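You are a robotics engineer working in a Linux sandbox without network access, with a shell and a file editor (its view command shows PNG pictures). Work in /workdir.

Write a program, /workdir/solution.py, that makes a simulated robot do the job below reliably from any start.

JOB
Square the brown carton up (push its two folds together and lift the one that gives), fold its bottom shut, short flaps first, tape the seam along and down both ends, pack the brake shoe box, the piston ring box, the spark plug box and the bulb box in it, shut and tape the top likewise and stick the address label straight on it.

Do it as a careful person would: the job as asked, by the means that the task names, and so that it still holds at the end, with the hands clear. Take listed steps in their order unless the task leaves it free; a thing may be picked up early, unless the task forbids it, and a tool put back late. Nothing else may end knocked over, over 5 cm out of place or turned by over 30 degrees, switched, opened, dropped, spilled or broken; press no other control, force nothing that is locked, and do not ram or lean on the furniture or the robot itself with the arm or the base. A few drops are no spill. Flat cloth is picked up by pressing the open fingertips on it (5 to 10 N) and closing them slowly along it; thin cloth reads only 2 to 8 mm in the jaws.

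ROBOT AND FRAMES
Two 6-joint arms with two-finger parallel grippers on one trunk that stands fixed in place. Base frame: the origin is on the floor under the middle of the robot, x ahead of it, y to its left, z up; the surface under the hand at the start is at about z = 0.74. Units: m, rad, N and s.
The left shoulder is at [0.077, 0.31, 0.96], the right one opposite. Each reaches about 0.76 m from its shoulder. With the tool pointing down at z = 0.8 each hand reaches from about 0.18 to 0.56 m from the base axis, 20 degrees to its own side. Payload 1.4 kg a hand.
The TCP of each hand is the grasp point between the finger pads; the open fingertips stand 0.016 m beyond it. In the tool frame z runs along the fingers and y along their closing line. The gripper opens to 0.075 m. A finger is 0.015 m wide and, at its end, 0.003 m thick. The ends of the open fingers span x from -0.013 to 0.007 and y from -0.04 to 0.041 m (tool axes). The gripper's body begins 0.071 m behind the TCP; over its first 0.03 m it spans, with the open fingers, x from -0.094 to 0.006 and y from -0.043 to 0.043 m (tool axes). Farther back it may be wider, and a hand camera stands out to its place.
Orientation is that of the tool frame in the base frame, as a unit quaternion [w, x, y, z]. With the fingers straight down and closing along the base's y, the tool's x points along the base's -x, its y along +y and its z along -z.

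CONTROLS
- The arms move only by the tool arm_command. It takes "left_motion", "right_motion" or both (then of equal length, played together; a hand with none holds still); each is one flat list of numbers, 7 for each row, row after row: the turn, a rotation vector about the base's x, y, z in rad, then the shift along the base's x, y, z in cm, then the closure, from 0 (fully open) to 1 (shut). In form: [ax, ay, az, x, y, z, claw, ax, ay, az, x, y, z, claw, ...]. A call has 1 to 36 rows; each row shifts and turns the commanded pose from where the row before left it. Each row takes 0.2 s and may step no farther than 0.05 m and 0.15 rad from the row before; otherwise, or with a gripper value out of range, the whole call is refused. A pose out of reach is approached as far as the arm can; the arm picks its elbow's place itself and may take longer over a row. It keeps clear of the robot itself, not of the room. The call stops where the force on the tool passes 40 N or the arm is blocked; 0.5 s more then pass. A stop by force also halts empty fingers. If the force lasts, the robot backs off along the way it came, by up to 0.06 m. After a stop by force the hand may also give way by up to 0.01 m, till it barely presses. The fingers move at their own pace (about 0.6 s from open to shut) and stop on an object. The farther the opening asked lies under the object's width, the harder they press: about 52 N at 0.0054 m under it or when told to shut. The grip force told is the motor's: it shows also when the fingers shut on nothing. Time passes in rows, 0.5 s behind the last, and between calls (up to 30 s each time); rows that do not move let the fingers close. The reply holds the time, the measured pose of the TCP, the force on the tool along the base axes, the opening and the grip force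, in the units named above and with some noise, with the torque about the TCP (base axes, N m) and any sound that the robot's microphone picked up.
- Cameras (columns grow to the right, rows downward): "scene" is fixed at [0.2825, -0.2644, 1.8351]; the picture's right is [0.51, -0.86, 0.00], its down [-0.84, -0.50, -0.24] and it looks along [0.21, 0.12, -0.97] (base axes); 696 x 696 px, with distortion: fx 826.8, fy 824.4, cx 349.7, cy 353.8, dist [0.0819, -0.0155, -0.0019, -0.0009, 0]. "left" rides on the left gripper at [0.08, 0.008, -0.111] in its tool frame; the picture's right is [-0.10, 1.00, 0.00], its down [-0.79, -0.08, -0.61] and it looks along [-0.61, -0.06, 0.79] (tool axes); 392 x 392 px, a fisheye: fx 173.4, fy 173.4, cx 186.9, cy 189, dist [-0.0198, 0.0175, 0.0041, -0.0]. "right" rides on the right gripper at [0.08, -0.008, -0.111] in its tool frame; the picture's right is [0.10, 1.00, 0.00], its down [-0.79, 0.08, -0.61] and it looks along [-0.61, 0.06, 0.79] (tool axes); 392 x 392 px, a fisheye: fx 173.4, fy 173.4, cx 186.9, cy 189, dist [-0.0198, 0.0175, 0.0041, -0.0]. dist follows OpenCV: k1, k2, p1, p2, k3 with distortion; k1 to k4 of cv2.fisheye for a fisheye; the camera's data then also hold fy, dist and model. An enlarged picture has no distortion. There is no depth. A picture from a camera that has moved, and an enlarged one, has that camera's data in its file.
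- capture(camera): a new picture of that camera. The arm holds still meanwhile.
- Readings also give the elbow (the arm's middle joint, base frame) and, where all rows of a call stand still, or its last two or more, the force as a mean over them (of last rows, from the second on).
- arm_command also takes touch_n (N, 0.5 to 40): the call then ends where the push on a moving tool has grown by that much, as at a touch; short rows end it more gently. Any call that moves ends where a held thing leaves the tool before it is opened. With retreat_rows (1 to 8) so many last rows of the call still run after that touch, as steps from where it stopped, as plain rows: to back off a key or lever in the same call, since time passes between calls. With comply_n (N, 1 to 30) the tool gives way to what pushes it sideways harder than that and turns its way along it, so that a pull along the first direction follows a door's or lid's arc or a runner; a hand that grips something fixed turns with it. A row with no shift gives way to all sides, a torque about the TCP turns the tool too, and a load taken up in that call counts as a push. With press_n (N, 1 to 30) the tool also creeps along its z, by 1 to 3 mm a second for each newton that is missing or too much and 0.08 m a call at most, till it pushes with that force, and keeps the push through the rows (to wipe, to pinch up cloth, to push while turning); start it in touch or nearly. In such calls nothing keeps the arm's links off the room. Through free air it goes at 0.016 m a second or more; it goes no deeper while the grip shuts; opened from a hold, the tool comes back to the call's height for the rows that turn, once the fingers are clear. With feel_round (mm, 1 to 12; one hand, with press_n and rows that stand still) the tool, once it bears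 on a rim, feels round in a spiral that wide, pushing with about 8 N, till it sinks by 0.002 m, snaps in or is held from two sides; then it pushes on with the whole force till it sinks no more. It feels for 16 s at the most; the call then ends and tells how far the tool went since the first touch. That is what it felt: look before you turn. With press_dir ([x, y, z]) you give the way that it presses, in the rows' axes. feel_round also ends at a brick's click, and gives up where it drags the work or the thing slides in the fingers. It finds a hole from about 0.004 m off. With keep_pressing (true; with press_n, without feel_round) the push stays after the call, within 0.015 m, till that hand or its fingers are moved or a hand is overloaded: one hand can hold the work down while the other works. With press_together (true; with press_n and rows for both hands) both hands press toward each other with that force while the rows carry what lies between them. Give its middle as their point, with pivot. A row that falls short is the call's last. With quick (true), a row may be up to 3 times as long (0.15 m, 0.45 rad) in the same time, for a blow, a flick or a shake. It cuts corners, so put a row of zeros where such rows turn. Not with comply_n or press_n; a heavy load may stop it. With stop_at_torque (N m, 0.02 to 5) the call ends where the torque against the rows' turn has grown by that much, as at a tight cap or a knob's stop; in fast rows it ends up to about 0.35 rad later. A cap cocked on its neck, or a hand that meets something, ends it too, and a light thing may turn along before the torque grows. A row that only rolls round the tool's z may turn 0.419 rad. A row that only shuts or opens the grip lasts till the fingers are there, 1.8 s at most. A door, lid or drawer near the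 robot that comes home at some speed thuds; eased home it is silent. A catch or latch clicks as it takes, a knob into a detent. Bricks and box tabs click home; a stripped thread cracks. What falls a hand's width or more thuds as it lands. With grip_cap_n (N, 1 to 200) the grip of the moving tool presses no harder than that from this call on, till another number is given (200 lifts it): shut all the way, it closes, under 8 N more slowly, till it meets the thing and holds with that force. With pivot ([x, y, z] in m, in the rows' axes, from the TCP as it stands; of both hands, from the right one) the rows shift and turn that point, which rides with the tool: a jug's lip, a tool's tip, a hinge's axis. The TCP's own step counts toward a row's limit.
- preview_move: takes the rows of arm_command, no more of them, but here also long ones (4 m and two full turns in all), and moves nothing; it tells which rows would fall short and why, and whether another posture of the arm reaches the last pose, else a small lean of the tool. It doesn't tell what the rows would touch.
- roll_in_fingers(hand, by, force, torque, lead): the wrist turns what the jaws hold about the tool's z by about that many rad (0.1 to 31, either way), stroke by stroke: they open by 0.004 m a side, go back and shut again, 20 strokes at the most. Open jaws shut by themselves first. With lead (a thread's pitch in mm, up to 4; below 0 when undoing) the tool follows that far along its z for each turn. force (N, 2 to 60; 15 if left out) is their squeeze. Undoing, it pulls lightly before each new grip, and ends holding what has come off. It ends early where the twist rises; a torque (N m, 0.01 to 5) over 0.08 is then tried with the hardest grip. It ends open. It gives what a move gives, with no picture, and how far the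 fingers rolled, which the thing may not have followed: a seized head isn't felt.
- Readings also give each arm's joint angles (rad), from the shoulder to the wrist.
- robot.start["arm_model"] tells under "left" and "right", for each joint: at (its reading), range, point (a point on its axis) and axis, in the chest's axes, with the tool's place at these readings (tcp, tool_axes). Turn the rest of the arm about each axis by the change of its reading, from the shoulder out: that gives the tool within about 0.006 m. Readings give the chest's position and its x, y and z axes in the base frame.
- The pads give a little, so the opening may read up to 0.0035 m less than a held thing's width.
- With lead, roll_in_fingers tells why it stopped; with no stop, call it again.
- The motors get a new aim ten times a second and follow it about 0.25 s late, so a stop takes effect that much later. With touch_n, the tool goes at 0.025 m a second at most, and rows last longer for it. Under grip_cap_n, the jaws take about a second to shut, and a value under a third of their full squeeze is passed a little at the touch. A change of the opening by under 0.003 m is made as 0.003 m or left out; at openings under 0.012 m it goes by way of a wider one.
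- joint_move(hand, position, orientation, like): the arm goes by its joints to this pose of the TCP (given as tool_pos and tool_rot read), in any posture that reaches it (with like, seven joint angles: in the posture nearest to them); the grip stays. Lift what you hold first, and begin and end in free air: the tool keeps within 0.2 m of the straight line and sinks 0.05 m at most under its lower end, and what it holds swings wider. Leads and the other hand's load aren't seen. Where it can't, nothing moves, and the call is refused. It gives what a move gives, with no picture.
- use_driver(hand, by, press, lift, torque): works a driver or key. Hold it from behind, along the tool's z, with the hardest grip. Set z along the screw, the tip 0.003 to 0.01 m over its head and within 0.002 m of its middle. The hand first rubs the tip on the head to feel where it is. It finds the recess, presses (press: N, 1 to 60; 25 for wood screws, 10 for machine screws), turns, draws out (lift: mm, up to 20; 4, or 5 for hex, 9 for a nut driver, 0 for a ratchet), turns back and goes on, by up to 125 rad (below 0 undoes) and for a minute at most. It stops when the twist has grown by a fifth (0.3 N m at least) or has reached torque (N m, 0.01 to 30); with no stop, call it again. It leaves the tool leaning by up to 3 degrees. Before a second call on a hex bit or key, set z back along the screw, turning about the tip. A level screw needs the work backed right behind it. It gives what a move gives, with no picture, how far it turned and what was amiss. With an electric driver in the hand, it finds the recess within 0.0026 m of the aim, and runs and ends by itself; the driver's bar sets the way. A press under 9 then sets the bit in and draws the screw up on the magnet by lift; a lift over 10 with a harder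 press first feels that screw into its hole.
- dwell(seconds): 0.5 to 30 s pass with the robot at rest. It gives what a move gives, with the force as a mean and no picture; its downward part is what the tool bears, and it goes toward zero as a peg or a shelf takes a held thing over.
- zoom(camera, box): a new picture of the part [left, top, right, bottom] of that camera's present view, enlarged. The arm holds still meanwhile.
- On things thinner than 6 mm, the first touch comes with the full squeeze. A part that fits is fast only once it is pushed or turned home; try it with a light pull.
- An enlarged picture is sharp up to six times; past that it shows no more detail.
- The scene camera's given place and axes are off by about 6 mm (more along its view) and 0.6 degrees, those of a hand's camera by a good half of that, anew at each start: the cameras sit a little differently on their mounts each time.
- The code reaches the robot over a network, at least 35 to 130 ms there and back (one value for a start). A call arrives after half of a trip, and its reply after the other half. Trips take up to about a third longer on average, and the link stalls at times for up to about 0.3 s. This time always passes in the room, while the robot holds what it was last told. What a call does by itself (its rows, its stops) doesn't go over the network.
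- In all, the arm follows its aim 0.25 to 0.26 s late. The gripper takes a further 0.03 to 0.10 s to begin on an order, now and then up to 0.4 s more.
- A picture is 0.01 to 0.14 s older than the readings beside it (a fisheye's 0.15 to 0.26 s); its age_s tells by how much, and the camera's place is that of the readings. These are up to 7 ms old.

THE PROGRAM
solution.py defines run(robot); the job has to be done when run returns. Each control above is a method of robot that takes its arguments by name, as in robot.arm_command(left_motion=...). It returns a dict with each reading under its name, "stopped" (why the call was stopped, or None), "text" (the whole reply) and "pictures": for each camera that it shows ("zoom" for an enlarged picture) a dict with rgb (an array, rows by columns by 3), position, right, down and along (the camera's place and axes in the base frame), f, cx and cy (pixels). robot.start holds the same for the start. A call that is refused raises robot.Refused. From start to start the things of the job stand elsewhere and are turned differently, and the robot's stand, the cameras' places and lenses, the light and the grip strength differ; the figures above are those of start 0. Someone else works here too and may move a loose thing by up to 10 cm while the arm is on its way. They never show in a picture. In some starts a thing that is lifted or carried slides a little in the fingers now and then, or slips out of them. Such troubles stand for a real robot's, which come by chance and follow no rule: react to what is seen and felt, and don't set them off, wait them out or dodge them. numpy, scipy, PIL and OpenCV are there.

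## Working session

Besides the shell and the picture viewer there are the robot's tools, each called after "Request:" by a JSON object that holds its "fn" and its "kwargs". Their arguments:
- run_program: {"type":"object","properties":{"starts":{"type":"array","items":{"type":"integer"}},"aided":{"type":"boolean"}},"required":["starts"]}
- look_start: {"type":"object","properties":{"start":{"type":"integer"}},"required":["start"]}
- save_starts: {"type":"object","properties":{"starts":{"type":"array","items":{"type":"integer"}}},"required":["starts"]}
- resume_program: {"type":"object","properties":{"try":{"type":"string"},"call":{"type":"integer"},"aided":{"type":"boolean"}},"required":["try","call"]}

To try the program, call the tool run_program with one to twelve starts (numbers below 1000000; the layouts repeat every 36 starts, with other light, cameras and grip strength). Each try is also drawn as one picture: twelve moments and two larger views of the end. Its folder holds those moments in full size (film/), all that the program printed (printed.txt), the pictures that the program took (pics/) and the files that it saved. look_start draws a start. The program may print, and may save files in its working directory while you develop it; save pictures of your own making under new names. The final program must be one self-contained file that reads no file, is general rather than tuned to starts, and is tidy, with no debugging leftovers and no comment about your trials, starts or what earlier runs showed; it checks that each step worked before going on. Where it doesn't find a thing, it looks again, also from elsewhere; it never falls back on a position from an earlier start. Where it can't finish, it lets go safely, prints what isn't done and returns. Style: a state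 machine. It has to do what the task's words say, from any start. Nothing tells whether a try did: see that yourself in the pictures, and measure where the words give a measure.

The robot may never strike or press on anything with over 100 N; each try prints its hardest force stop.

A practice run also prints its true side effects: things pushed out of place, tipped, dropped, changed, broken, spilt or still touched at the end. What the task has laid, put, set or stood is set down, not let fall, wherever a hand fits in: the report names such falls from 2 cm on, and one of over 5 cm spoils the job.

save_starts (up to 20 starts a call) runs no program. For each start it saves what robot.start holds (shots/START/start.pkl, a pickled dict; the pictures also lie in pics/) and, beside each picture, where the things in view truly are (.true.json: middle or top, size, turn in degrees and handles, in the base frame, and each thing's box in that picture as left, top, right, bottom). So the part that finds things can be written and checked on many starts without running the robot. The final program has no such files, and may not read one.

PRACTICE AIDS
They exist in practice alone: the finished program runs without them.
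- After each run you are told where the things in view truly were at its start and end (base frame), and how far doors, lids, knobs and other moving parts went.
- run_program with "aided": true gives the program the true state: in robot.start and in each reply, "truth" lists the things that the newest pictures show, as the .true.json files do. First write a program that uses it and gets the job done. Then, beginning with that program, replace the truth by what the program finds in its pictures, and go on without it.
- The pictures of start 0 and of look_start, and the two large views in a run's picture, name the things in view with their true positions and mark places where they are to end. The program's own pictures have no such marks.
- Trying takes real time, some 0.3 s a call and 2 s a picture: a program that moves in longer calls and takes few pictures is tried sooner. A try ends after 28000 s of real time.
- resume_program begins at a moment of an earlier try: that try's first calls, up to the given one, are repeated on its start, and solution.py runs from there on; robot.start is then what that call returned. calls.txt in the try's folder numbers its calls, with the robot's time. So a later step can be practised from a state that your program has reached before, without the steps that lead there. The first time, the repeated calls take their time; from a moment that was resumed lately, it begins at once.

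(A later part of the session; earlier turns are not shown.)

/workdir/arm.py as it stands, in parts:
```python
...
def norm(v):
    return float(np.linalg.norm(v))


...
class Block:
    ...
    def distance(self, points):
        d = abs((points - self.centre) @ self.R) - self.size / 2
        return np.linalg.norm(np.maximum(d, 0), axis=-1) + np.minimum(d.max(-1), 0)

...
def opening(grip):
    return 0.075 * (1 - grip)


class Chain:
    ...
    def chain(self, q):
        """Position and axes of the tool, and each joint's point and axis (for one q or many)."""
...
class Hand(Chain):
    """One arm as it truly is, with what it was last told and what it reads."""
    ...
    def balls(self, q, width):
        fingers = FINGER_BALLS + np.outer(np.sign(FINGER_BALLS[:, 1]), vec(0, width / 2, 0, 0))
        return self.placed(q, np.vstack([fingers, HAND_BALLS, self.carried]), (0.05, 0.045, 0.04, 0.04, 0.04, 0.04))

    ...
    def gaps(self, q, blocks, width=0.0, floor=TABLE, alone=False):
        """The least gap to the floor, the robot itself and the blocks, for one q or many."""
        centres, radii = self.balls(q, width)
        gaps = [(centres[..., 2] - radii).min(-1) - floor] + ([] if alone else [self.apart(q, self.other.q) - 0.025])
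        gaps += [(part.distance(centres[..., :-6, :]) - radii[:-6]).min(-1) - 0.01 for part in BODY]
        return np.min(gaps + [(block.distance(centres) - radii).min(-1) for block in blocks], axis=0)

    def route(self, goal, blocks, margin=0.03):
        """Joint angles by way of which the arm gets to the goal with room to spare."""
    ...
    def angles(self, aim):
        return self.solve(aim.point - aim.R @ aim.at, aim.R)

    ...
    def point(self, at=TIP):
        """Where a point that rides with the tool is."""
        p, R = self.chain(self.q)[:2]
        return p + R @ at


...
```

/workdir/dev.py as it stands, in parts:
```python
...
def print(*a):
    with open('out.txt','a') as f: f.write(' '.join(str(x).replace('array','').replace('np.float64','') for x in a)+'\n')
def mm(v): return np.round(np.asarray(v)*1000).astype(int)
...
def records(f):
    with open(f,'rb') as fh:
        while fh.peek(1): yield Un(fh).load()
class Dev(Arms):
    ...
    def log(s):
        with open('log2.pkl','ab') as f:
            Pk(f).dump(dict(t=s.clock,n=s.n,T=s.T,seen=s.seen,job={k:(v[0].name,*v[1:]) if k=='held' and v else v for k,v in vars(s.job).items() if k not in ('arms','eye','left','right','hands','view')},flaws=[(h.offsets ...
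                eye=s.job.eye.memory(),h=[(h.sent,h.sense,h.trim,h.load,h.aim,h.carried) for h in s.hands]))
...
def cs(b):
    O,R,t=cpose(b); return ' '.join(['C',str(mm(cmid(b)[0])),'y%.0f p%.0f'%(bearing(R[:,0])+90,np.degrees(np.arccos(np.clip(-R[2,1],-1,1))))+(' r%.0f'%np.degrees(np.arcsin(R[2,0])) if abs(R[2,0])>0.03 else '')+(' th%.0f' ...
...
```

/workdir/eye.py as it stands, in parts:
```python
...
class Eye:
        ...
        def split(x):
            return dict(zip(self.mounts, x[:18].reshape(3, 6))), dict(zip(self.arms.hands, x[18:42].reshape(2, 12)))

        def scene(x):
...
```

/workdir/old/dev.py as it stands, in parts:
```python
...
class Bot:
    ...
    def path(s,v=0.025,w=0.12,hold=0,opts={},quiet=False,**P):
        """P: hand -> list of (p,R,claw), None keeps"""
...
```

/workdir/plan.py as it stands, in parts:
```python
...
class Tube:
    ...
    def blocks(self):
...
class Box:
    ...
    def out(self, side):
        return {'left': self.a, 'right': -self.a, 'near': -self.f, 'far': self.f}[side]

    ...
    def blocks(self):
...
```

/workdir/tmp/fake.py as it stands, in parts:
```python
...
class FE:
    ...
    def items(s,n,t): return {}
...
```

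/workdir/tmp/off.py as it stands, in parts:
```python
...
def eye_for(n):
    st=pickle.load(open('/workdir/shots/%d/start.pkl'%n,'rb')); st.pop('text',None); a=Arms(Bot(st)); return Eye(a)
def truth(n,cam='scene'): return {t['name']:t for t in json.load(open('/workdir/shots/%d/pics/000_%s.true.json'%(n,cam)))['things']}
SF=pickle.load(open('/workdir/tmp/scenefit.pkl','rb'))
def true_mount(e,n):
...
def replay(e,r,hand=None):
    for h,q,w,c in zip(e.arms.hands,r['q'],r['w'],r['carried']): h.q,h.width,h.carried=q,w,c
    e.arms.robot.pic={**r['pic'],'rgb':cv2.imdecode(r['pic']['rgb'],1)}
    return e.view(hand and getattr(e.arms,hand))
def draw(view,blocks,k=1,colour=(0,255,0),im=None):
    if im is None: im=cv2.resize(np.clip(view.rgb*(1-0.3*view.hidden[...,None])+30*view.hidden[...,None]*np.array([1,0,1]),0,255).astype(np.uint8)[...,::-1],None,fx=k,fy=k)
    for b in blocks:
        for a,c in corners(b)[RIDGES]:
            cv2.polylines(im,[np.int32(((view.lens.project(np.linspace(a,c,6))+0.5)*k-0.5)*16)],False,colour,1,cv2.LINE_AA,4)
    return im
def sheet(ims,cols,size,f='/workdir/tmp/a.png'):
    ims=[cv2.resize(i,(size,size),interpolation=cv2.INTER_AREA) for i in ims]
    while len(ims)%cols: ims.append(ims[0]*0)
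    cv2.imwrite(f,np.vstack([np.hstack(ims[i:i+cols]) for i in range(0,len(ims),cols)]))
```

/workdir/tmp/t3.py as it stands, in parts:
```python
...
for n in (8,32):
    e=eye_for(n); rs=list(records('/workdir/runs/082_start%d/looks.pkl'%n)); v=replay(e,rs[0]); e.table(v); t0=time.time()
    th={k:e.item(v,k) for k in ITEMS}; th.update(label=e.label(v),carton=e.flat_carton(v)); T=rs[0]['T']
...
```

Request:
{"fn": "run_program", "kwargs": {"starts": [20,8,21,3], "aided": true}}

```text
start 20: the program ran to its end; ended at 344 s after 147 calls; force stops 0; side effects: none; picture: runs/083_start20/film.png
truly, at the start (base frame, m): brown carton middle [0.45, -0.165, 0.742], turned -90.0 degrees; brake shoe box middle [0.313, 0.063, 0.758], turned -77.0 degrees; brown carton inside top [0.405, -0.165, 0.828], turned -90.0 degrees; piston ring box middle [0.407, 0.212, 0.75], turned 168.0 degrees; spark plug box middle [0.509, 0.239, 0.752], turned 155.0 degrees; bulb box middle [0.638, -0.043, 0.759], turned 2.0 degrees; address label middle [0.635, 0.15, 0.815], turned -90.0 degrees; brown carton front bottom flap middle [0.356, -0.165, 0.742], turned to 0.0 degrees (shut 90.0, open 0.0); brown carton left bottom flap middle [0.36, -0.13, 0.749], turned to 0.0 degrees (shut 90.0, open 0.0); brown carton left wall middle [0.45, -0.13, 0.749], turned to 2.0 degrees (shut 90.0, open 0.0); brown carton back bottom flap middle [0.356, -0.335, 0.752], turned to 0.0 degrees (shut 90.0, open 0.0); brown carton back wall middle [0.45, -0.335, 0.752], turned to 178.0 degrees (shut 90.0, open 0.0); brown carton left top flap middle [0.54, -0.13, 0.749], turned to 0.0 degrees (shut 90.0, open 0.0); brown carton front top flap middle [0.544, -0.165, 0.742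], turned to 0.0 degrees (shut 90.0, open 0.0); brown carton back top flap middle [0.544, -0.335, 0.752], turned to 0.0 degrees (shut 90.0, open 0.0); label feeder middle [0.661, 0.15, 0.777], turned -90.0 degrees
truly, at the end (base frame, m): brown carton middle [0.361, -0.107, 0.742], turned -74.0 degrees; brake shoe box middle [0.421, 0.332, 0.758], turned 5.0 degrees; piston ring box middle [0.407, 0.212, 0.75], turned 168.0 degrees; spark plug box middle [0.509, 0.239, 0.752], turned 155.0 degrees; bulb box middle [0.323, 0.153, 0.759], turned -47.0 degrees; address label middle [0.635, 0.15, 0.815], turned -90.0 degrees; brown carton right bottom flap middle [0.322, -0.296, 0.812], turned to -0.0 degrees (shut 90.0, open 0.0); brown carton back bottom flap middle [0.298, -0.228, 0.883], turned to 1.7 degrees (shut 90.0, open 0.0); brown carton right wall middle [0.409, -0.271, 0.812], turned to 54.5 degrees (shut 90.0, open 0.0); brown carton back wall middle [0.388, -0.202, 0.884], turned to 125.5 degrees (shut 90.0, open 0.0); red tape gun middle [0.484, -0.596, 0.769], turned 10.0 degrees; brown carton right top flap middle [0.495, -0.246, 0.812], turned to -0.0 degrees (shut 90.0, open 0.0); brown carton back top flap middle [0.478, -0.175, 0.884], turned to 0.0 degrees (shut 90.0, open 0.0)
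truly, parts that move: brown carton front bottom flap turns from 90 (shut) to 0 (open) degrees: 0 at the start, 0 to 3.4 on the way, 1.1 at the end; brown carton left bottom flap turns from 90 (shut) to 0 (open) degrees: 0 at the start, 0 to 0.4 on the way, 0.4 at the end; brown carton left wall turns from 90 (shut) to 0 (open) degrees: 2 at the start, 2 to 135 on the way, 54.5 at the end; brown carton back bottom flap turns from 90 (shut) to 0 (open) degrees: 0 at the start, 0 to 2.5 on the way, 1.7 at the end; brown carton back wall turns from 90 (shut) to 0 (open) degrees: 178 at the start, 45 to 178 on the way, 125.5 at the end; brown carton left top flap turns from 90 (shut) to 0 (open) degrees: 0 at the start, 0 to 0.4 on the way, 0.4 at the end; brown carton front top flap turns from 90 (shut) to 0 (open) degrees: 0 at the start, 0 to 0.1 on the way, 0.1 at the end; brown carton back top flap turns from 90 (shut) to 0 (open) degrees: 0 at the start, 0 to 0 on the way, 0 at the end

start 8: the program ran to its end; ended at 331 s after 172 calls; force stops 1, the hardest at 40 N; side effects: none; picture: runs/083_start8/film.png
truly, at the start (base frame, m): brown carton middle [0.323, -0.132, 0.742], turned -86.0 degrees; brake shoe box middle [0.281, 0.149, 0.758], turned 123.0 degrees; brown carton inside top [0.278, -0.135, 0.828], turned -86.0 degrees; piston ring box middle [0.446, 0.167, 0.75], turned -174.0 degrees; spark plug box middle [0.58, 0.018, 0.752], turned -55.0 degrees; bulb box middle [0.41, 0.064, 0.759], turned 72.0 degrees; address label middle [0.603, 0.218, 0.815], turned -107.0 degrees; brown carton left wall middle [0.32, -0.097, 0.749], turned to 2.0 degrees (shut 90.0, open 0.0); brown carton left bottom flap middle [0.23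, -0.103, 0.749], turned to 0.0 degrees (shut 90.0, open 0.0); brown carton front bottom flap middle [0.229, -0.139, 0.742], turned to 0.0 degrees (shut 90.0, open 0.0); brown carton left top flap middle [0.41, -0.09, 0.749], turned to 0.0 degrees (shut 90.0, open 0.0); brown carton front top flap middle [0.416, -0.125, 0.742], turned to 0.0 degrees (shut 90.0, open 0.0); brown carton back wall middle [0.335, -0.301, 0.752], turned to 178.0 degrees (shut 90.0, open 0.0); brown carton back bottom flap middle [0.241, -0.308, 0.752], turned to 0.0 degrees (shut 90.0, open 0.0); brown carton back top flap middle [0.428, -0.294, 0.752], turned to 0.0 degrees (shut 90.0, open 0.0)
truly, at the end (base frame, m): brown carton middle [0.335, -0.135, 0.742], turned -86.0 degrees; brake shoe box middle [0.382, 0.38, 0.758], turned -165.0 degrees; brown carton inside top [0.291, -0.138, 0.828], turned -86.0 degrees; piston ring box middle [0.446, 0.167, 0.75], turned -174.0 degrees; spark plug box middle [0.328, 0.157, 0.752], turned -25.0 degrees; bulb box middle [0.407, 0.279, 0.759], turned -2.0 degrees; address label middle [0.603, 0.218, 0.815], turned -107.0 degrees; brown carton back bottom flap middle [0.255, -0.312, 0.752], turned to 0.0 degrees (shut 90.0, open 0.0); brown carton back wall middle [0.348, -0.304, 0.752], turned to 178.0 degrees (shut 90.0, open 0.0); red tape gun middle [0.447, -0.564, 0.769], turned -3.0 degrees; brown carton back top flap middle [0.442, -0.297, 0.752], turned to 0.0 degrees (shut 90.0, open 0.0); brown carton front bottom flap middle [0.242, -0.142, 0.742], turned to 0.0 degrees (shut 90.0, open 0.0)
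truly, parts that move: brown carton left wall turns from 90 (shut) to 0 (open) degrees: 2 at the start, 2 to 2 on the way, 2 at the end; brown carton left bottom flap turns from 90 (shut) to 0 (open) degrees: 0 at the start, 0 to 0 on the way, 0 at the end; brown carton front bottom flap turns from 90 (shut) to 0 (open) degrees: 0 at the start, 0 to 0 on the way, 0 at the end; brown carton left top flap turns from 90 (shut) to 0 (open) degrees: 0 at the start, 0 to 0.3 on the way, 0.3 at the end; brown carton front top flap turns from 90 (shut) to 0 (open) degrees: 0 at the start, 0 to 0.1 on the way, 0 at the end; brown carton back wall turns from 90 (shut) to 0 (open) degrees: 178 at the start, 178 to 178 on the way, 178 at the end; brown carton back bottom flap turns from 90 (shut) to 0 (open) degrees: 0 at the start, 0 to 0 on the way, 0 at the end; brown carton back top flap turns from 90 (shut) to 0 (open) degrees: 0 at the start, 0 to 0 on the way, 0 at the end

start 21: the program ran to its end; ended at 220 s after 130 calls; force stops 0; side effects: none; picture: runs/083_start21/film.png
truly, at the start (base frame, m): brown carton middle [0.337, -0.182, 0.742], turned -70.0 degrees; brake shoe box middle [0.314, 0.203, 0.758], turned -117.0 degrees; brown carton inside top [0.295, -0.197, 0.828], turned -70.0 degrees; piston ring box middle [0.443, 0.1, 0.75], turned -21.0 degrees; spark plug box middle [0.372, 0.023, 0.752], turned 7.0 degrees; bulb box middle [0.563, 0.0, 0.759], turned -54.0 degrees; address label middle [0.663, 0.111, 0.815], turned -93.0 degrees; brown carton left wall middle [0.325, -0.149, 0.749], turned to 2.0 degrees (shut 90.0, open 0.0); brown carton left bottom flap middle [0.241, -0.18, 0.749], turned to 0.0 degrees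 (shut 90.0, open 0.0); brown carton front bottom flap middle [0.249, -0.214, 0.742], turned to 0.0 degrees (shut 90.0, open 0.0); brown carton left top flap middle [0.41, -0.118, 0.749], turned to 0.0 degrees (shut 90.0, open 0.0); brown carton front top flap middle [0.425, -0.15, 0.742], turned to 0.0 degrees (shut 90.0, open 0.0); brown carton back wall middle [0.396, -0.341, 0.752], turned to 178.0 degrees (shut 90.0, open 0.0); brown carton back bottom flap middle [0.307, -0.374, 0.752], turned to 0.0 degrees (shut 90.0, open 0.0); brown carton back top flap middle [0.484, -0.309, 0.752], turned to 0.0 degrees (shut 90.0, open 0.0); brown carton right wall middle [0.408, -0.375, 0.745], turned to 2.0 degrees (shut 90.0, open 0.0)
truly, at the end (base frame, m): brown carton middle [0.337, -0.182, 0.742], turned -70.0 degrees; brake shoe box middle [0.314, 0.203, 0.758], turned -117.0 degrees; brown carton inside top [0.295, -0.197, 0.828], turned -70.0 degrees; piston ring box middle [0.443, 0.1, 0.75], turned -21.0 degrees; spark plug box middle [0.372, 0.023, 0.752], turned 7.0 degrees; bulb box middle [0.563, 0.0, 0.759], turned -54.0 degrees; address label middle [0.663, 0.111, 0.815], turned -93.0 degrees; brown carton back bottom flap middle [0.307, -0.374, 0.752], turned to 0.0 degrees (shut 90.0, open 0.0); brown carton right bottom flap middle [0.323, -0.405, 0.745], turned to -0.0 degrees (shut 90.0, open 0.0); brown carton right wall middle [0.408, -0.375, 0.745], turned to 2.0 degrees (shut 90.0, open 0.0); brown carton back wall middle [0.396, -0.341, 0.752], turned to 178.0 degrees (shut 90.0, open 0.0); brown carton front bottom flap middle [0.249, -0.214, 0.742], turned to 0.0 degrees (shut 90.0, open 0.0); red tape gun middle [0.488, -0.64, 0.769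], turned 30.0 degrees; brown carton left bottom flap middle [0.241, -0.18, 0.749], turned to 0.0 degrees (shut 90.0, open 0.0); brown carton right top flap middle [0.492, -0.344, 0.745], turned to -0.0 degrees (shut 90.0, open 0.0); brown carton back top flap middle [0.484, -0.309, 0.752], turned to 0.0 degrees (shut 90.0, open 0.0)
truly, parts that move: brown carton left wall turns from 90 (shut) to 0 (open) degrees: 2 at the start, 2 to 2 on the way, 2 at the end; brown carton left bottom flap turns from 90 (shut) to 0 (open) degrees: 0 at the start, 0 to 0 on the way, 0 at the end; brown carton front bottom flap turns from 90 (shut) to 0 (open) degrees: 0 at the start, 0 to 0 on the way, 0 at the end; brown carton left top flap turns from 90 (shut) to 0 (open) degrees: 0 at the start, 0 to 0 on the way, 0 at the end; brown carton front top flap turns from 90 (shut) to 0 (open) degrees: 0 at the start, 0 to 0 on the way, 0 at the end; brown carton back wall turns from 90 (shut) to 0 (open) degrees: 178 at the start, 178 to 178 on the way, 178 at the end; brown carton back bottom flap turns from 90 (shut) to 0 (open) degrees: 0 at the start, 0 to 0 on the way, 0 at the end; brown carton back top flap turns from 90 (shut) to 0 (open) degrees: 0 at the start, 0 to 0 on the way, 0 at the end

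start 3: the program ran to its end; ended at 362 s after 190 calls; force stops 0; side effects: none; picture: runs/083_start3/film.png
truly, at the start (base frame, m): brake shoe box middle [0.479, 0.163, 0.758], turned -109.0 degrees; brown carton inside top [0.338, -0.173, 0.828], turned -86.0 degrees; piston ring box middle [0.609, -0.161, 0.75], turned -147.0 degrees; spark plug box middle [0.359, 0.049, 0.752], turned 133.0 degrees; bulb box middle [0.262, 0.055, 0.759], turned 141.0 degrees; address label middle [0.602, 0.047, 0.815], turned -107.0 degrees; brown carton left bottom flap middle [0.291, -0.141, 0.749], turned to 0.0 degrees (shut 90.0, open 0.0); brown carton front bottom flap middle [0.289, -0.176, 0.742], turned to 0.0 degrees (shut 90.0, open 0.0); brown carton left wall middle [0.38, -0.135, 0.749], turned to 2.0 degrees (shut 90.0, open 0.0); brown carton left top flap middle [0.47, -0.129, 0.749], turned to 0.0 degrees (shut 90.0, open 0.0); brown carton back bottom flap middle [0.299, -0.345, 0.752], turned to 0.0 degrees (shut 90.0, open 0.0); brown carton front top flap middle [0.476, -0.164, 0.742], turned to 0.0 degrees (shut 90.0, open 0.0); brown carton back wall middle [0.393, -0.34, 0.752], turned to 178.0 degrees (shut 90.0, open 0.0); brown carton back top flap middle [0.487, -0.334, 0.752], turned to 0.0 degrees (shut 90.0, open 0.0); label feeder middle [0.627, 0.04, 0.777], turned -107.0 degrees
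truly, at the end (base frame, m): brown carton middle [0.377, -0.143, 0.742], turned -87.0 degrees; brake shoe box middle [0.512, 0.209, 0.758], turned 167.0 degrees; brown carton inside top [0.332, -0.146, 0.828], turned -87.0 degrees; piston ring box middle [0.531, 0.311, 0.75], turned 90.0 degrees; spark plug box middle [0.365, 0.236, 0.752], turned 166.0 degrees; bulb box middle [0.444, 0.311, 0.759], turned -179.0 degrees; address label middle [0.602, 0.047, 0.815], turned -107.0 degrees; brown carton back bottom flap middle [0.292, -0.318, 0.752], turned to 0.0 degrees (shut 90.0, open 0.0); brown carton back wall middle [0.386, -0.313, 0.752], turned to 178.0 degrees (shut 90.0, open 0.0); brown carton back top flap middle [0.479, -0.308, 0.752], turned to 0.0 degrees (shut 90.0, open 0.0); red tape gun middle [0.515, -0.607, 0.769], turned 29.0 degrees; brown carton front bottom flap middle [0.283, -0.149, 0.742], turned to 0.1 degrees (shut 90.0, open 0.0)
truly, parts that move: brown carton left bottom flap turns from 90 (shut) to 0 (open) degrees: 0 at the start, 0 to 0 on the way, 0 at the end; brown carton front bottom flap turns from 90 (shut) to 0 (open) degrees: 0 at the start, 0 to 0.1 on the way, 0.1 at the end; brown carton left wall turns from 90 (shut) to 0 (open) degrees: 2 at the start, 2 to 2 on the way, 2 at the end; brown carton left top flap turns from 90 (shut) to 0 (open) degrees: 0 at the start, 0 to 0 on the way, 0 at the end; brown carton back bottom flap turns from 90 (shut) to 0 (open) degrees: 0 at the start, 0 to 0 on the way, 0 at the end; brown carton front top flap turns from 90 (shut) to 0 (open) degrees: 0 at the start, 0 to 0.4 on the way, 0.3 at the end; brown carton back wall turns from 90 (shut) to 0 (open) degrees: 178 at the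 start, 178 to 178 on the way, 178 at the end; brown carton back top flap turns from 90 (shut) to 0 (open) degrees: 0 at the start, 0 to 0 on the way, 0 at the end
```

```bash
cd /workdir; cat > outs.sh <<'P'
#!/bin/bash
# outs.sh RUN [lines]
cd /workdir; for d in runs/$1_*; do echo "--- $d $(tail -1 $d/calls.txt | cut -c1-40)"; grep -v "^ *$" $d/out.txt | sed 's/  */ /g;s/\[ /[/g' | cut -c1-${3:-220} | tail -n ${2:-40}; done
P
chmod +x outs.sh; ./outs.sh 083
```

```text
--- runs/083_start20 147 343.7 s zoom
== calibrate #0 t0
 #3 T[457 -158] y-0 1 q0.9 1.0 e[7 7] -0 C [450 -250 747] y-0 p90 th2 
 #60 T[457 -158] y-0 1 q0.9 1.0 e[7 7] -0 C [450 -250 747] y-0 p90 th2 
 cal ['label', 'carton'] 6 n19 worst 0.6 off [5 -1] edges [266 410]
== survey #60 t114
 #61 T[453 -168] y-0 1 q1.0 1.0 e[3 -3] -0 C [450 -250 747] y-0 p90 th2 
== clear #61 t114
== square #96 t205
 #97 T[453 -170] y-0 1 q0.7 1.0 e[3 -5] -0 C [450 -250 747] y-0 p90 th2 
 #100 T[453 -165] y-0 2 q0.8 1.0 e[3 0] -0 C [450 -250 747] y0 p90 th2 
 #117 T[421 -149] y-1 92 q1.0 1.0 e[3 0] -0 C [419 -145 828] y-1 p90 th92 
== stand #117 t261
 #119 T[357 -127] y7 63 q0.8 1.0 e[-4 -1] -1 C [362 -165 822] y7 p93 th63 fb=3
 #121 T[401 -119] y-2 63 q0.9 1.0 e[3 -1] -0 C [397 -160 817] y-2 p90 th60 fb=3?
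 #123 T[359 -110] y17 58 q0.8 1.0 e[4 0] -0 C [370 -155 814] y17 p90 th56 
 #125 T[359 -109] y17 59 q0.8 1.0 e[4 -1] -0 C [370 -155 814] y17 p90 th56 
 #127 left hand out of reach, approached as far as the arm can: row 5 (row 5: the arm would meet the robot's body; short by 0.004 m and 0.0 rad)
 #129 T[359 -109] y17 59 q0.8 1.0 e[4 0] -0 C [370 -155 814] y17 p90 th56 
stand: the flap is not in the hand
 #138 T[364 -108] y16 56 q0.8 1.0 e[3 -1] -1 C [375 -154 813] y16 p90 th54 
== stand #138 t319
 #139 left hand out of reach, approached as far as the arm can: row 32 (row 32: the arm would meet the robot's body; short by 0.014 m and 0.017 rad)
stand: the left hand does not get to its aim
 #147 T[364 -108] y16 56 q0.8 1.0 e[3 -1] -1 C [375 -154 813] y16 p90 th54 
== stand #147 t344
--- runs/083_start21 130 219.5 s arm_command
== calibrate #0 t0
 #3 T[334 -174] y22 1 q0.7 1.0 e[-3 8] 2 C [366 -262 747] y20 p90 th2 
 #60 T[410 -305] y-70 51 q0.7 1.0 e[73 -123] -90 C [366 -262 747] y20 p90 th2 
calibrate: the hands see too little to find their true places
== calibrate #66 t111
 #67 T[410 -308] y-68 46 q0.5 0.9 e[73 -126] -89 C [366 -262 747] y20 p90 th2 
 #124 T[411 -309] y-69 51 q0.7 0.9 e[74 -127] -90 C [366 -262 747] y20 p90 th2 
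calibrate: the hands see too little to find their true places
== calibrate #130 t220
--- runs/083_start3 190 361.5 s zoom
== calibrate #0 t0
 #3 T[394 -181] y3 8 q0.9 1.0 e[12 -11] -0 C [388 -255 747] y4 p90 th2 
 #60 T[394 -181] y3 8 q0.9 1.0 e[12 -11] -0 C [388 -255 747] y4 p90 th2 
 cal ['label', 'carton'] 6 n19 worst 1.0 off [1 -6] edges [220 342]
== survey #60 t94
 #61 T[383 -178] y3 1 q0.8 1.0 e[1 -8] -0 C [388 -255 747] y4 p90 th2 
== clear #61 t94
== square #152 t282
 #153 T[381 -178] y4 8 q0.7 1.0 e[0 -9] -0 C [387 -254 747] y4 p90 th2 
 #156 T[381 -178] y4 8 q0.8 1.0 e[0 -9] 0 C [387 -254 747] y4 p90 th2 
square: the carton does not open
 #171 T[381 -166] y3 8 q0.7 1.0 e[0 -8] 0 C [385 -243 747] y3 p90 th2 
== square #171 t322
 #172 T[381 -167] y3 8 q0.7 1.0 e[0 -9] 0 C [385 -243 747] y3 p90 th2 
 #175 T[381 -167] y3 7 q0.7 1.0 e[0 -9] 0 C [385 -243 747] y3 p90 th2 
square: the carton does not open
 #190 T[376 -152] y3 8 q0.7 1.0 e[0 -9] 0 C [381 -228 747] y3 p90 th2 
== square #190 t361
--- runs/083_start8 172 330.7 s zoom
== calibrate #0 t0
 #3 T[321 -134] y4 1 q0.9 1.0 e[-2 -3] 0 C [329 -217 747] y4 p90 th2 
 #60 T[321 -134] y4 1 q0.9 1.0 e[-2 -3] 0 C [329 -217 747] y4 p90 th2 
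 cal ['label', 'carton'] 6 n19 worst 0.6 off [1 -2] edges [200 448]
== survey #60 t103
 #61 T[324 -134] y4 2 q1.0 1.0 e[1 -2] -0 C [329 -217 747] y4 p90 th2 
== clear #61 t103
clear: the spark plug box is not in the left hand
 #112 T[322 -133] y4 2 q0.6 1.0 e[-1 -1] 0 C [329 -217 747] y4 p90 th2 
== clear #112 t211
== square #130 t242
 #131 T[322 -133] y4 2 q0.7 1.0 e[-1 -1] 0 C [329 -217 747] y4 p90 th2 
 #134 T[322 -133] y4 2 q0.6 1.0 e[-1 -1] 0 C [329 -216 747] y4 p90 th2 
square: a move was cut short: stopped in row 9 (left hand): the force on the tool passed its limit at 40 N (the readings are from after the 
 #144 T[324 -138] y4 1 q0.7 1.0 e[0 -5] 0 C [330 -218 747] y4 p90 th2 
== square #144 t268
 #145 T[324 -134] y4 2 q0.7 1.0 e[-1 -1] -0 C [330 -218 747] y4 p90 th2 
 #148 T[324 -139] y4 3 q0.7 1.0 e[0 -6] -0 C [330 -218 747] y4 p90 th2 
 #165 T[335 -136] y4 2 q0.7 1.0 e[-1 -1] -0 C [342 -220 747] y4 p90 th2 
square: the carton does not stay square
 #172 T[335 -136] y4 2 q0.7 1.0 e[-1 -1] -0 C [342 -220 747] y4 p90 th2 
== square #172 t331
```

```bash
cd /workdir; cat > lk.py <<'P'
"""lk.py SIZE COLS RUN:START:n,n,n ... : montage of recorded looks with the fitted carton"""
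import sys; sys.path.insert(0,'/workdir/tmp')
from off import *
ims=[]
for arg in sys.argv[3:]:
    run,st,ns=arg.split(':'); d='/workdir/runs/%s_start%s'%(run,st); ns=[int(n) for n in ns.split(',')]
    fits={f['n']:f for f in records(d+'/fits.pkl')} if os.path.exists(d+'/fits.pkl') else {}
    rs=list(records(d+'/looks.pkl'))
    for n in ns:
        r=min(rs,key=lambda r:abs(r['n']-n)); e,v=restore(int(st),r); f=fits.get(r['n'])
        im=draw(v,f['found'].blocks() if f and f['found'] else [],k=1 if v.shape[0]>500 else 2); cv2.putText(im,'%s #%d'%(st,r['n']),(10,30),0,1,(255,255,255),2); ims.append(im)
sheet(ims,int(sys.argv[2]),int(sys.argv[1]))
P
cat >> tmp/off.py <<'P'
def restore(st,r):
    e=eye_for(st%36); e.mounts,e.edges=r['mounts'],r['edges']; e.arms.wait=lambda t:None
    for h,d in zip(e.arms.hands,r['flaws']): h.offsets,h.base,h.stance=d
    return e,replay(e,r,r['hand'])
def look(run,st,n): return min(records('/workdir/runs/%s_start%d/looks.pkl'%(run,st)),key=lambda r:abs(r['n']-n))
def logs(run,st): return list(records('/workdir/runs/%s_start%d/log2.pkl'%(run,st)))
P
python3 lk.py 480 3 083:20:117,119,121 083:21:60 083:3:156 083:8:134; sed -n 112,122p runs/083_start20/calls.txt
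```

```text
112 248.0 s dwell
113 252.9 s arm_command
114 254.4 s arm_command
115 257.7 s arm_command
116 260.7 s arm_command
117 260.8 s zoom
118 269.6 s arm_command
119 269.6 s zoom
120 277.9 s arm_command
121 278.0 s zoom
122 284.5 s arm_command
```

View /workdir/tmp/a.png

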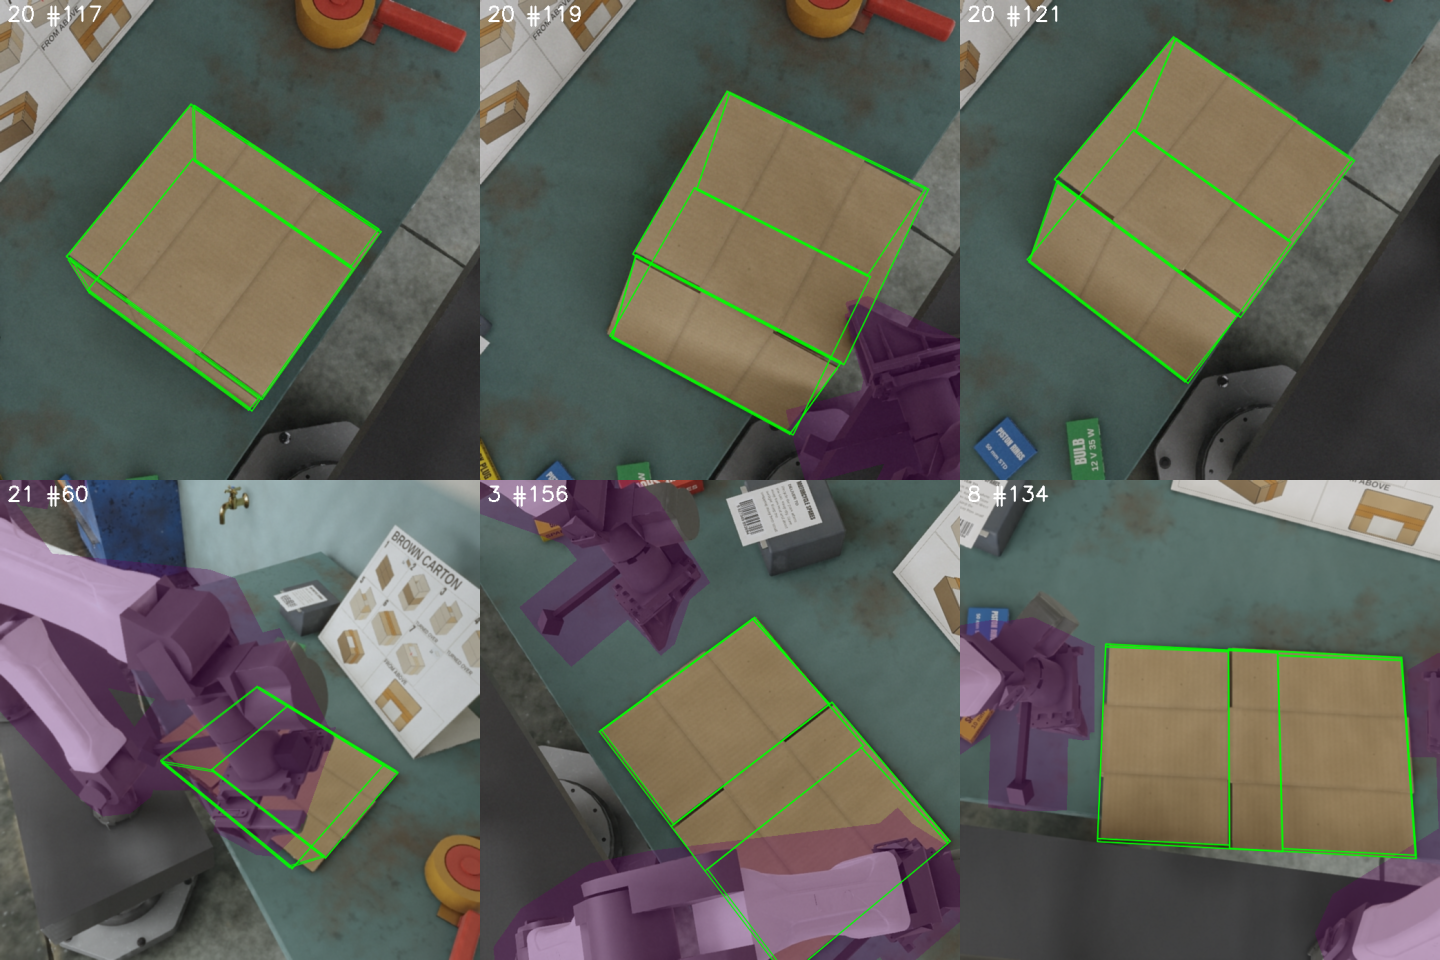

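```bash
cd /workdir/tmp; cat > t.py <<'P'
from off import *
L=logs('083',20); l=[x for x in L if x['n']==117][-1]; l2=[x for x in L if x['n']==118][-1]
e=eye_for(20); A=e.arms
for h,d,f,q in zip(A.hands,l['h'],l['flaws'],l['q']): h.sent,h.sense,h.trim,h.load,h.aim,h.carried=d; h.offsets,h.base,h.stance=f; h.q=q; h.width=opening(h.aim.grip)
tube=l['job']['carton']; blocks=list(l['job']['things'].values())+tube.blocks(); h=A.left; goal=l2['h'][0][4]
vias=h.route(goal,blocks); kn=[h.angles(h.aim),*vias,h.angles(goal)]; print(np.degrees(kn).round())
for a,b in zip(kn,kn[1:]):
    for q in np.linspace(a,b,7)[1:]:
        c,r=h.balls(q,0.04); d=np.array([k.distance(c)-r for k in tube.blocks()]).min(0); print(mm(h.chain(q)[0]),mm(h.gaps(q,blocks,0.04)),mm(d.min()),d.argmin(),len(d))
print([ (n,*mm(eye_for(n).scene.position)) for n in range(36)].__repr__().replace('np.int64','').replace('(','').replace(')','').replace(', ',' '))
P
python3 t.py
```

```text
[[-52. -23. 119.  56.  91.   4.]
 [-14.  -9. 119.  19. 101. -23.]
 [ 50.  11. 126. -21. 131. -42.]
 [ 87.  34. 129. -59. 136. -68.]]
[ 247  500 1013] 43 433 34 40
[ 283  501 1014] 62 441 34 40
[ 320  496 1015] 85 447 34 40
[ 358  484 1018] 110 445 35 40
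[ 395  466 1022] 135 433 23 40
[ 430  441 1026] 161 412 17 40
[ 464  387 1018] 185 352 10 40
[ 487  324 1011] 208 286 10 40
[ 497  256 1003] 190 220 10 40
[493 185 995] 159 159 10 40
[474 115 988] 111 111 10 40
[441  49 981] 64 64 8 40
[418   6 970] 29 29 5 40
[390 -34 958] 14 14 6 40
[356 -70 947] 2 2 6 40
[ 318 -101  936] -7 -7 6 40
[ 276 -126  926] 5 11 5 40
[ 231 -145  915] -33 43 0 40
[0 282 -264 1835 1 282 -18 1880 2 363 114 1884 3 267 -408 1787 4 114 172 1779 5 203 227 1812 6 200 -83 1914 7 388 -130 1902 8 54 -1 1854 9 80 371 2127 10 216 3 1863 11 249 94 1847 12 386 -338 1785 13 152 67 1875 14 312 -145 1864 15 14 176 2167 16 113 111 1807 17 -4 -271 2162 18 348 321 1807 19 334 -304 1819 20 299 113 1773 21 56 -726 1477 22 266 -54 1914 23 132 81 1846 24 156 338 2131 25 48 -375 2108 26 77 -29 2195 27 -12 -107 2142 28 109 34 2182 29 285 43 1867 30 82 59 1818 31 120 304 1833 32 110 105 1828 33 182 101 1830 34 225 -367 1733 35 25 289 2136]
```

```bash
cd /workdir; cat > lg.py <<'P'
"""lg.py RUN START first last [hands] [thing]"""
import sys; sys.path.insert(0,'/workdir/tmp')
from off import *
run,st,a,b=sys.argv[1],int(sys.argv[2]),int(sys.argv[3]),int(sys.argv[4]); hs=sys.argv[5] if len(sys.argv)>5 else 'lr'; done=set()
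for l in logs(run,st):
    if not a<=l['n']<=b or l['n'] in done: continue
    done.add(l['n']); out=[]
    for i,name in enumerate(('left','right')):
        if name[0] not in hs: continue
        h=Hand(name); h.offsets,h.base,h.stance=l['flaws'][i]; h.q=l['q'][i]; aim=l['h'][i][4]
        out.append('%s%s e%s p%s%s'%(name[0],mm(h.point(aim.at)),mm(h.point(aim.at)-aim.point),np.round(aim.push).astype(int) if norm(aim.push) else '',' F%s w%.0f'%(np.round(l['F'][i]).astype(int),1000*l['w'][i]) if 'F' in l else ''))
    class B: T=l['T']; seen=l['seen']; job=type('J',(),{'strokes':l['job']['strokes']})
    if len(sys.argv)>6: t=[t for n,t in B.T.items() if sys.argv[6] in n][0]; x='%s %.0f t%s'%(mm(t['centre']),t['yaw'],t.get('tilt'))
    else: x=cs(B) if 'left wall' in B.T else ''
    print(('#%d '%l['n']+' '.join(out)+' '+x).replace('  ',' ').replace('  ',' ').replace('[ ','['))
P
sed -i "s/Pk(f).dump(dict(t=s.clock,n=s.n,/Pk(f).dump(dict(t=s.clock,n=s.n,F=[s.F(h) for h in s.hands],w=[h.width for h in s.hands],/" dev.py
python3 lg.py 083 3 155 166; python3 lg.py 083 8 133 141;  python3 lg.py 083 8 147 158; python3 lg.py 083 8 100 110 l spark
```

```text
#155 l[372 -36 802] e[0 -2 2] p r[402 -487 824] e[1 2 1] p C [387 -254 747] y4 p90 th2 
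#156 l[372 -36 802] e[0 -2 2] p r[402 -487 824] e[1 2 1] p C [387 -254 747] y4 p90 th2 
#157 l[366 -31 758] e[-6 3 -2] p r[395 -486 783] e[-6 3 -1] p C [387 -254 747] y4 p90 th2 
#158 l[367 -32 741] e[-5 2 1] p[0 0 -2] r[398 -487 762] e[-4 2 -2] p[0 0 -2] C [387 -254 747] y4 p90 th2 
#159 l[370 -47 742] e[-3 7 2] p[0 -8 -4] r[396 -457 759] e[-4 12 -5] p[-1 8 0] C [387 -243 747] y3 p90 th2 
#160 l[371 -48 742] e[-2 6 2] p[1 -11 -5] r[395 -455 759] e[-5 14 -6] p[-1 12 -1] C [387 -243 747] y3 p90 th2 
#161 l[372 -49 743] e[-1 4 3] p[1 -20 -7] r[394 -453 758] e[-6 16 -6] p[-1 21 -1] C [386 -243 747] y3 p90 th2 
#162 l[371 -48 742] e[-2 6 2] p[1 -11 -5] r[407 -441 845] e[9 -3 3] p[-1 12 -3] C [392 -236 791] y5 p90 r12 th2 
#163 l[370 -47 742] e[-3 7 2] p[0 -6 -4] r[394 -458 761] e[-6 11 -2] p[0 6 0] C [386 -243 749] y3 p89 th2 
#164 l[369 -31 745] e[-3 3 -5] p r[402 -484 775] e[1 5 1] p C [385 -243 747] y3 p90 th2 
#165 l[366 -31 745] e[-3 0 0] p r[402 -486 775] e[1 4 2] p C [385 -243 747] y3 p90 th2 
#166 l[368 -32 804] e[-1 -1 -1] p r[403 -486 775] e[1 4 2] p C [385 -243 747] y3 p90 th2 
#133 l[307 11 800] e[-4 0 0] p r[343 -443 805] e[-1 3 -2] p C [329 -216 747] y4 p90 th2 
#134 l[307 11 800] e[-4 0 0] p r[343 -443 805] e[-1 3 -2] p C [329 -216 747] y4 p90 th2 
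#135 l[304 14 759] e[-7 3 -1] p r[338 -442 765] e[-6 4 -1] p C [329 -216 747] y4 p90 th2 
#136 l[305 13 740] e[-7 3 0] p[0 0 -2] r[340 -443 744] e[-4 3 -3] p[0 0 -2] C [329 -216 747] y4 p90 th2 
#137 l[309 -2 742] e[0 0 0] p r[341 -427 745] e[0 0 0] p C [330 -218 747] y4 p90 th2 
#138 l[309 -3 743] e[0 -1 1] p r[341 -427 745] e[0 0 0] p C [330 -218 747] y4 p90 th2 
#139 l[305 3 801] e[-4 5 -1] p r[341 -427 745] e[0 0 0] p C [330 -218 747] y4 p90 th2 
#140 l[303 5 800] e[-6 7 -1] p r[342 -427 745] e[0 0 0] p C [330 -218 747] y4 p90 th2 
#141 l[303 5 801] e[-6 7 -1] p r[344 -426 807] e[3 1 2] p C [330 -218 747] y4 p90 th2 
#147 l[319 10 805] e[4 1 5] p r[343 -441 804] e[-1 7 -1] p C [330 -218 747] y4 p90 th2 
#148 l[319 10 805] e[4 1 5] p r[343 -441 804] e[-1 7 -1] p C [330 -218 747] y4 p90 th2 
#149 l[303 22 756] e[-12 12 -4] p r[337 -440 764] e[-7 7 -2] p C [330 -218 747] y4 p90 th2 
#150 l[306 20 740] e[-9 10 0] p[0 0 -2] r[339 -441 743] e[-6 7 -3] p[0 0 -2] C [330 -218 747] y4 p90 th2 
#151 l[309 2 741] e[-7 12 1] p[0 -8 -4] r[336 -412 743] e[-7 16 -3] p[-1 8 0] C [331 -203 747] y2 p90 th2 
#152 l[323 -47 760] e[7 -36 20] p[1 -11 -5] r[320 -372 750] e[-23 54 -14] p[-1 12 -1] C [338 -240 747] y3 p90 th2 
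#153 l[328 -84 784] e[12 -73 44] p[1 -20 -7] r[308 -332 751] e[-34 94 -13] p[-1 21 -1] C [338 -240 747] y3 p90 th2 
#154 l[329 -65 771] e[13 -54 31] p[1 -11 -5] r[323 -337 829] e[-18 58 -13] p[-1 12 -3] C [338 -240 747] y3 p90 th2 
#155 l[312 -12 742] e[-4 -2 2] p[0 -8 -4] r[325 -303 886] e[-12 38 -5] p[0 7 -3] C [338 -240 747] y3 p90 th2 
#156 l[411 -89 750] e[-9 -13 10] p[0 -8 -4] r[410 -363 885] e[-10 44 -6] p[0 7 -3] C [337 -240 747] y3 p90 th2 
#157 l[411 -89 750] e[-9 -13 10] p[0 -8 -4] r[419 -234 890] e[-1 19 -4] p[0 3 -3] C [337 -240 747] y3 p90 th2 
#158 l[420 94 833] e[0 10 -7] p r[419 -233 889] e[-1 19 -5] p[0 3 -3] C [342 -220 747] y4 p90 th2 
#100 l[585 15 816] e[3 0 1] p [580 18 752] -55 t0
#101 l[585 15 816] e[3 0 1] p [580 18 752] -55 t0
#102 l[586 17 760] e[0 2 0] p [643 80 752] -56 t0
#103 l[587 17 760] e[1 2 1] p [643 80 752] -56 t0
#104 l[586 14 760] e[-1 -1 0] p [643 80 752] -56 t0
#105 l[586 13 761] e[0 -2 1] p [643 80 752] -56 t0
#106 l[592 4 752] e[0 -1 3] p [643 80 752] -56 t0
#107 l[581 19 798] e[-1 -1 -8] p [643 80 752] -56 t0
#108 l[580 19 799] e[-2 0 -8] p [643 80 752] -56 t0
#109 l[580 20 799] e[-2 0 -8] p [643 80 752] -56 t0
#110 l[221 499 1005] e[1 -1 5] p [643 80 752] -56 t0
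```

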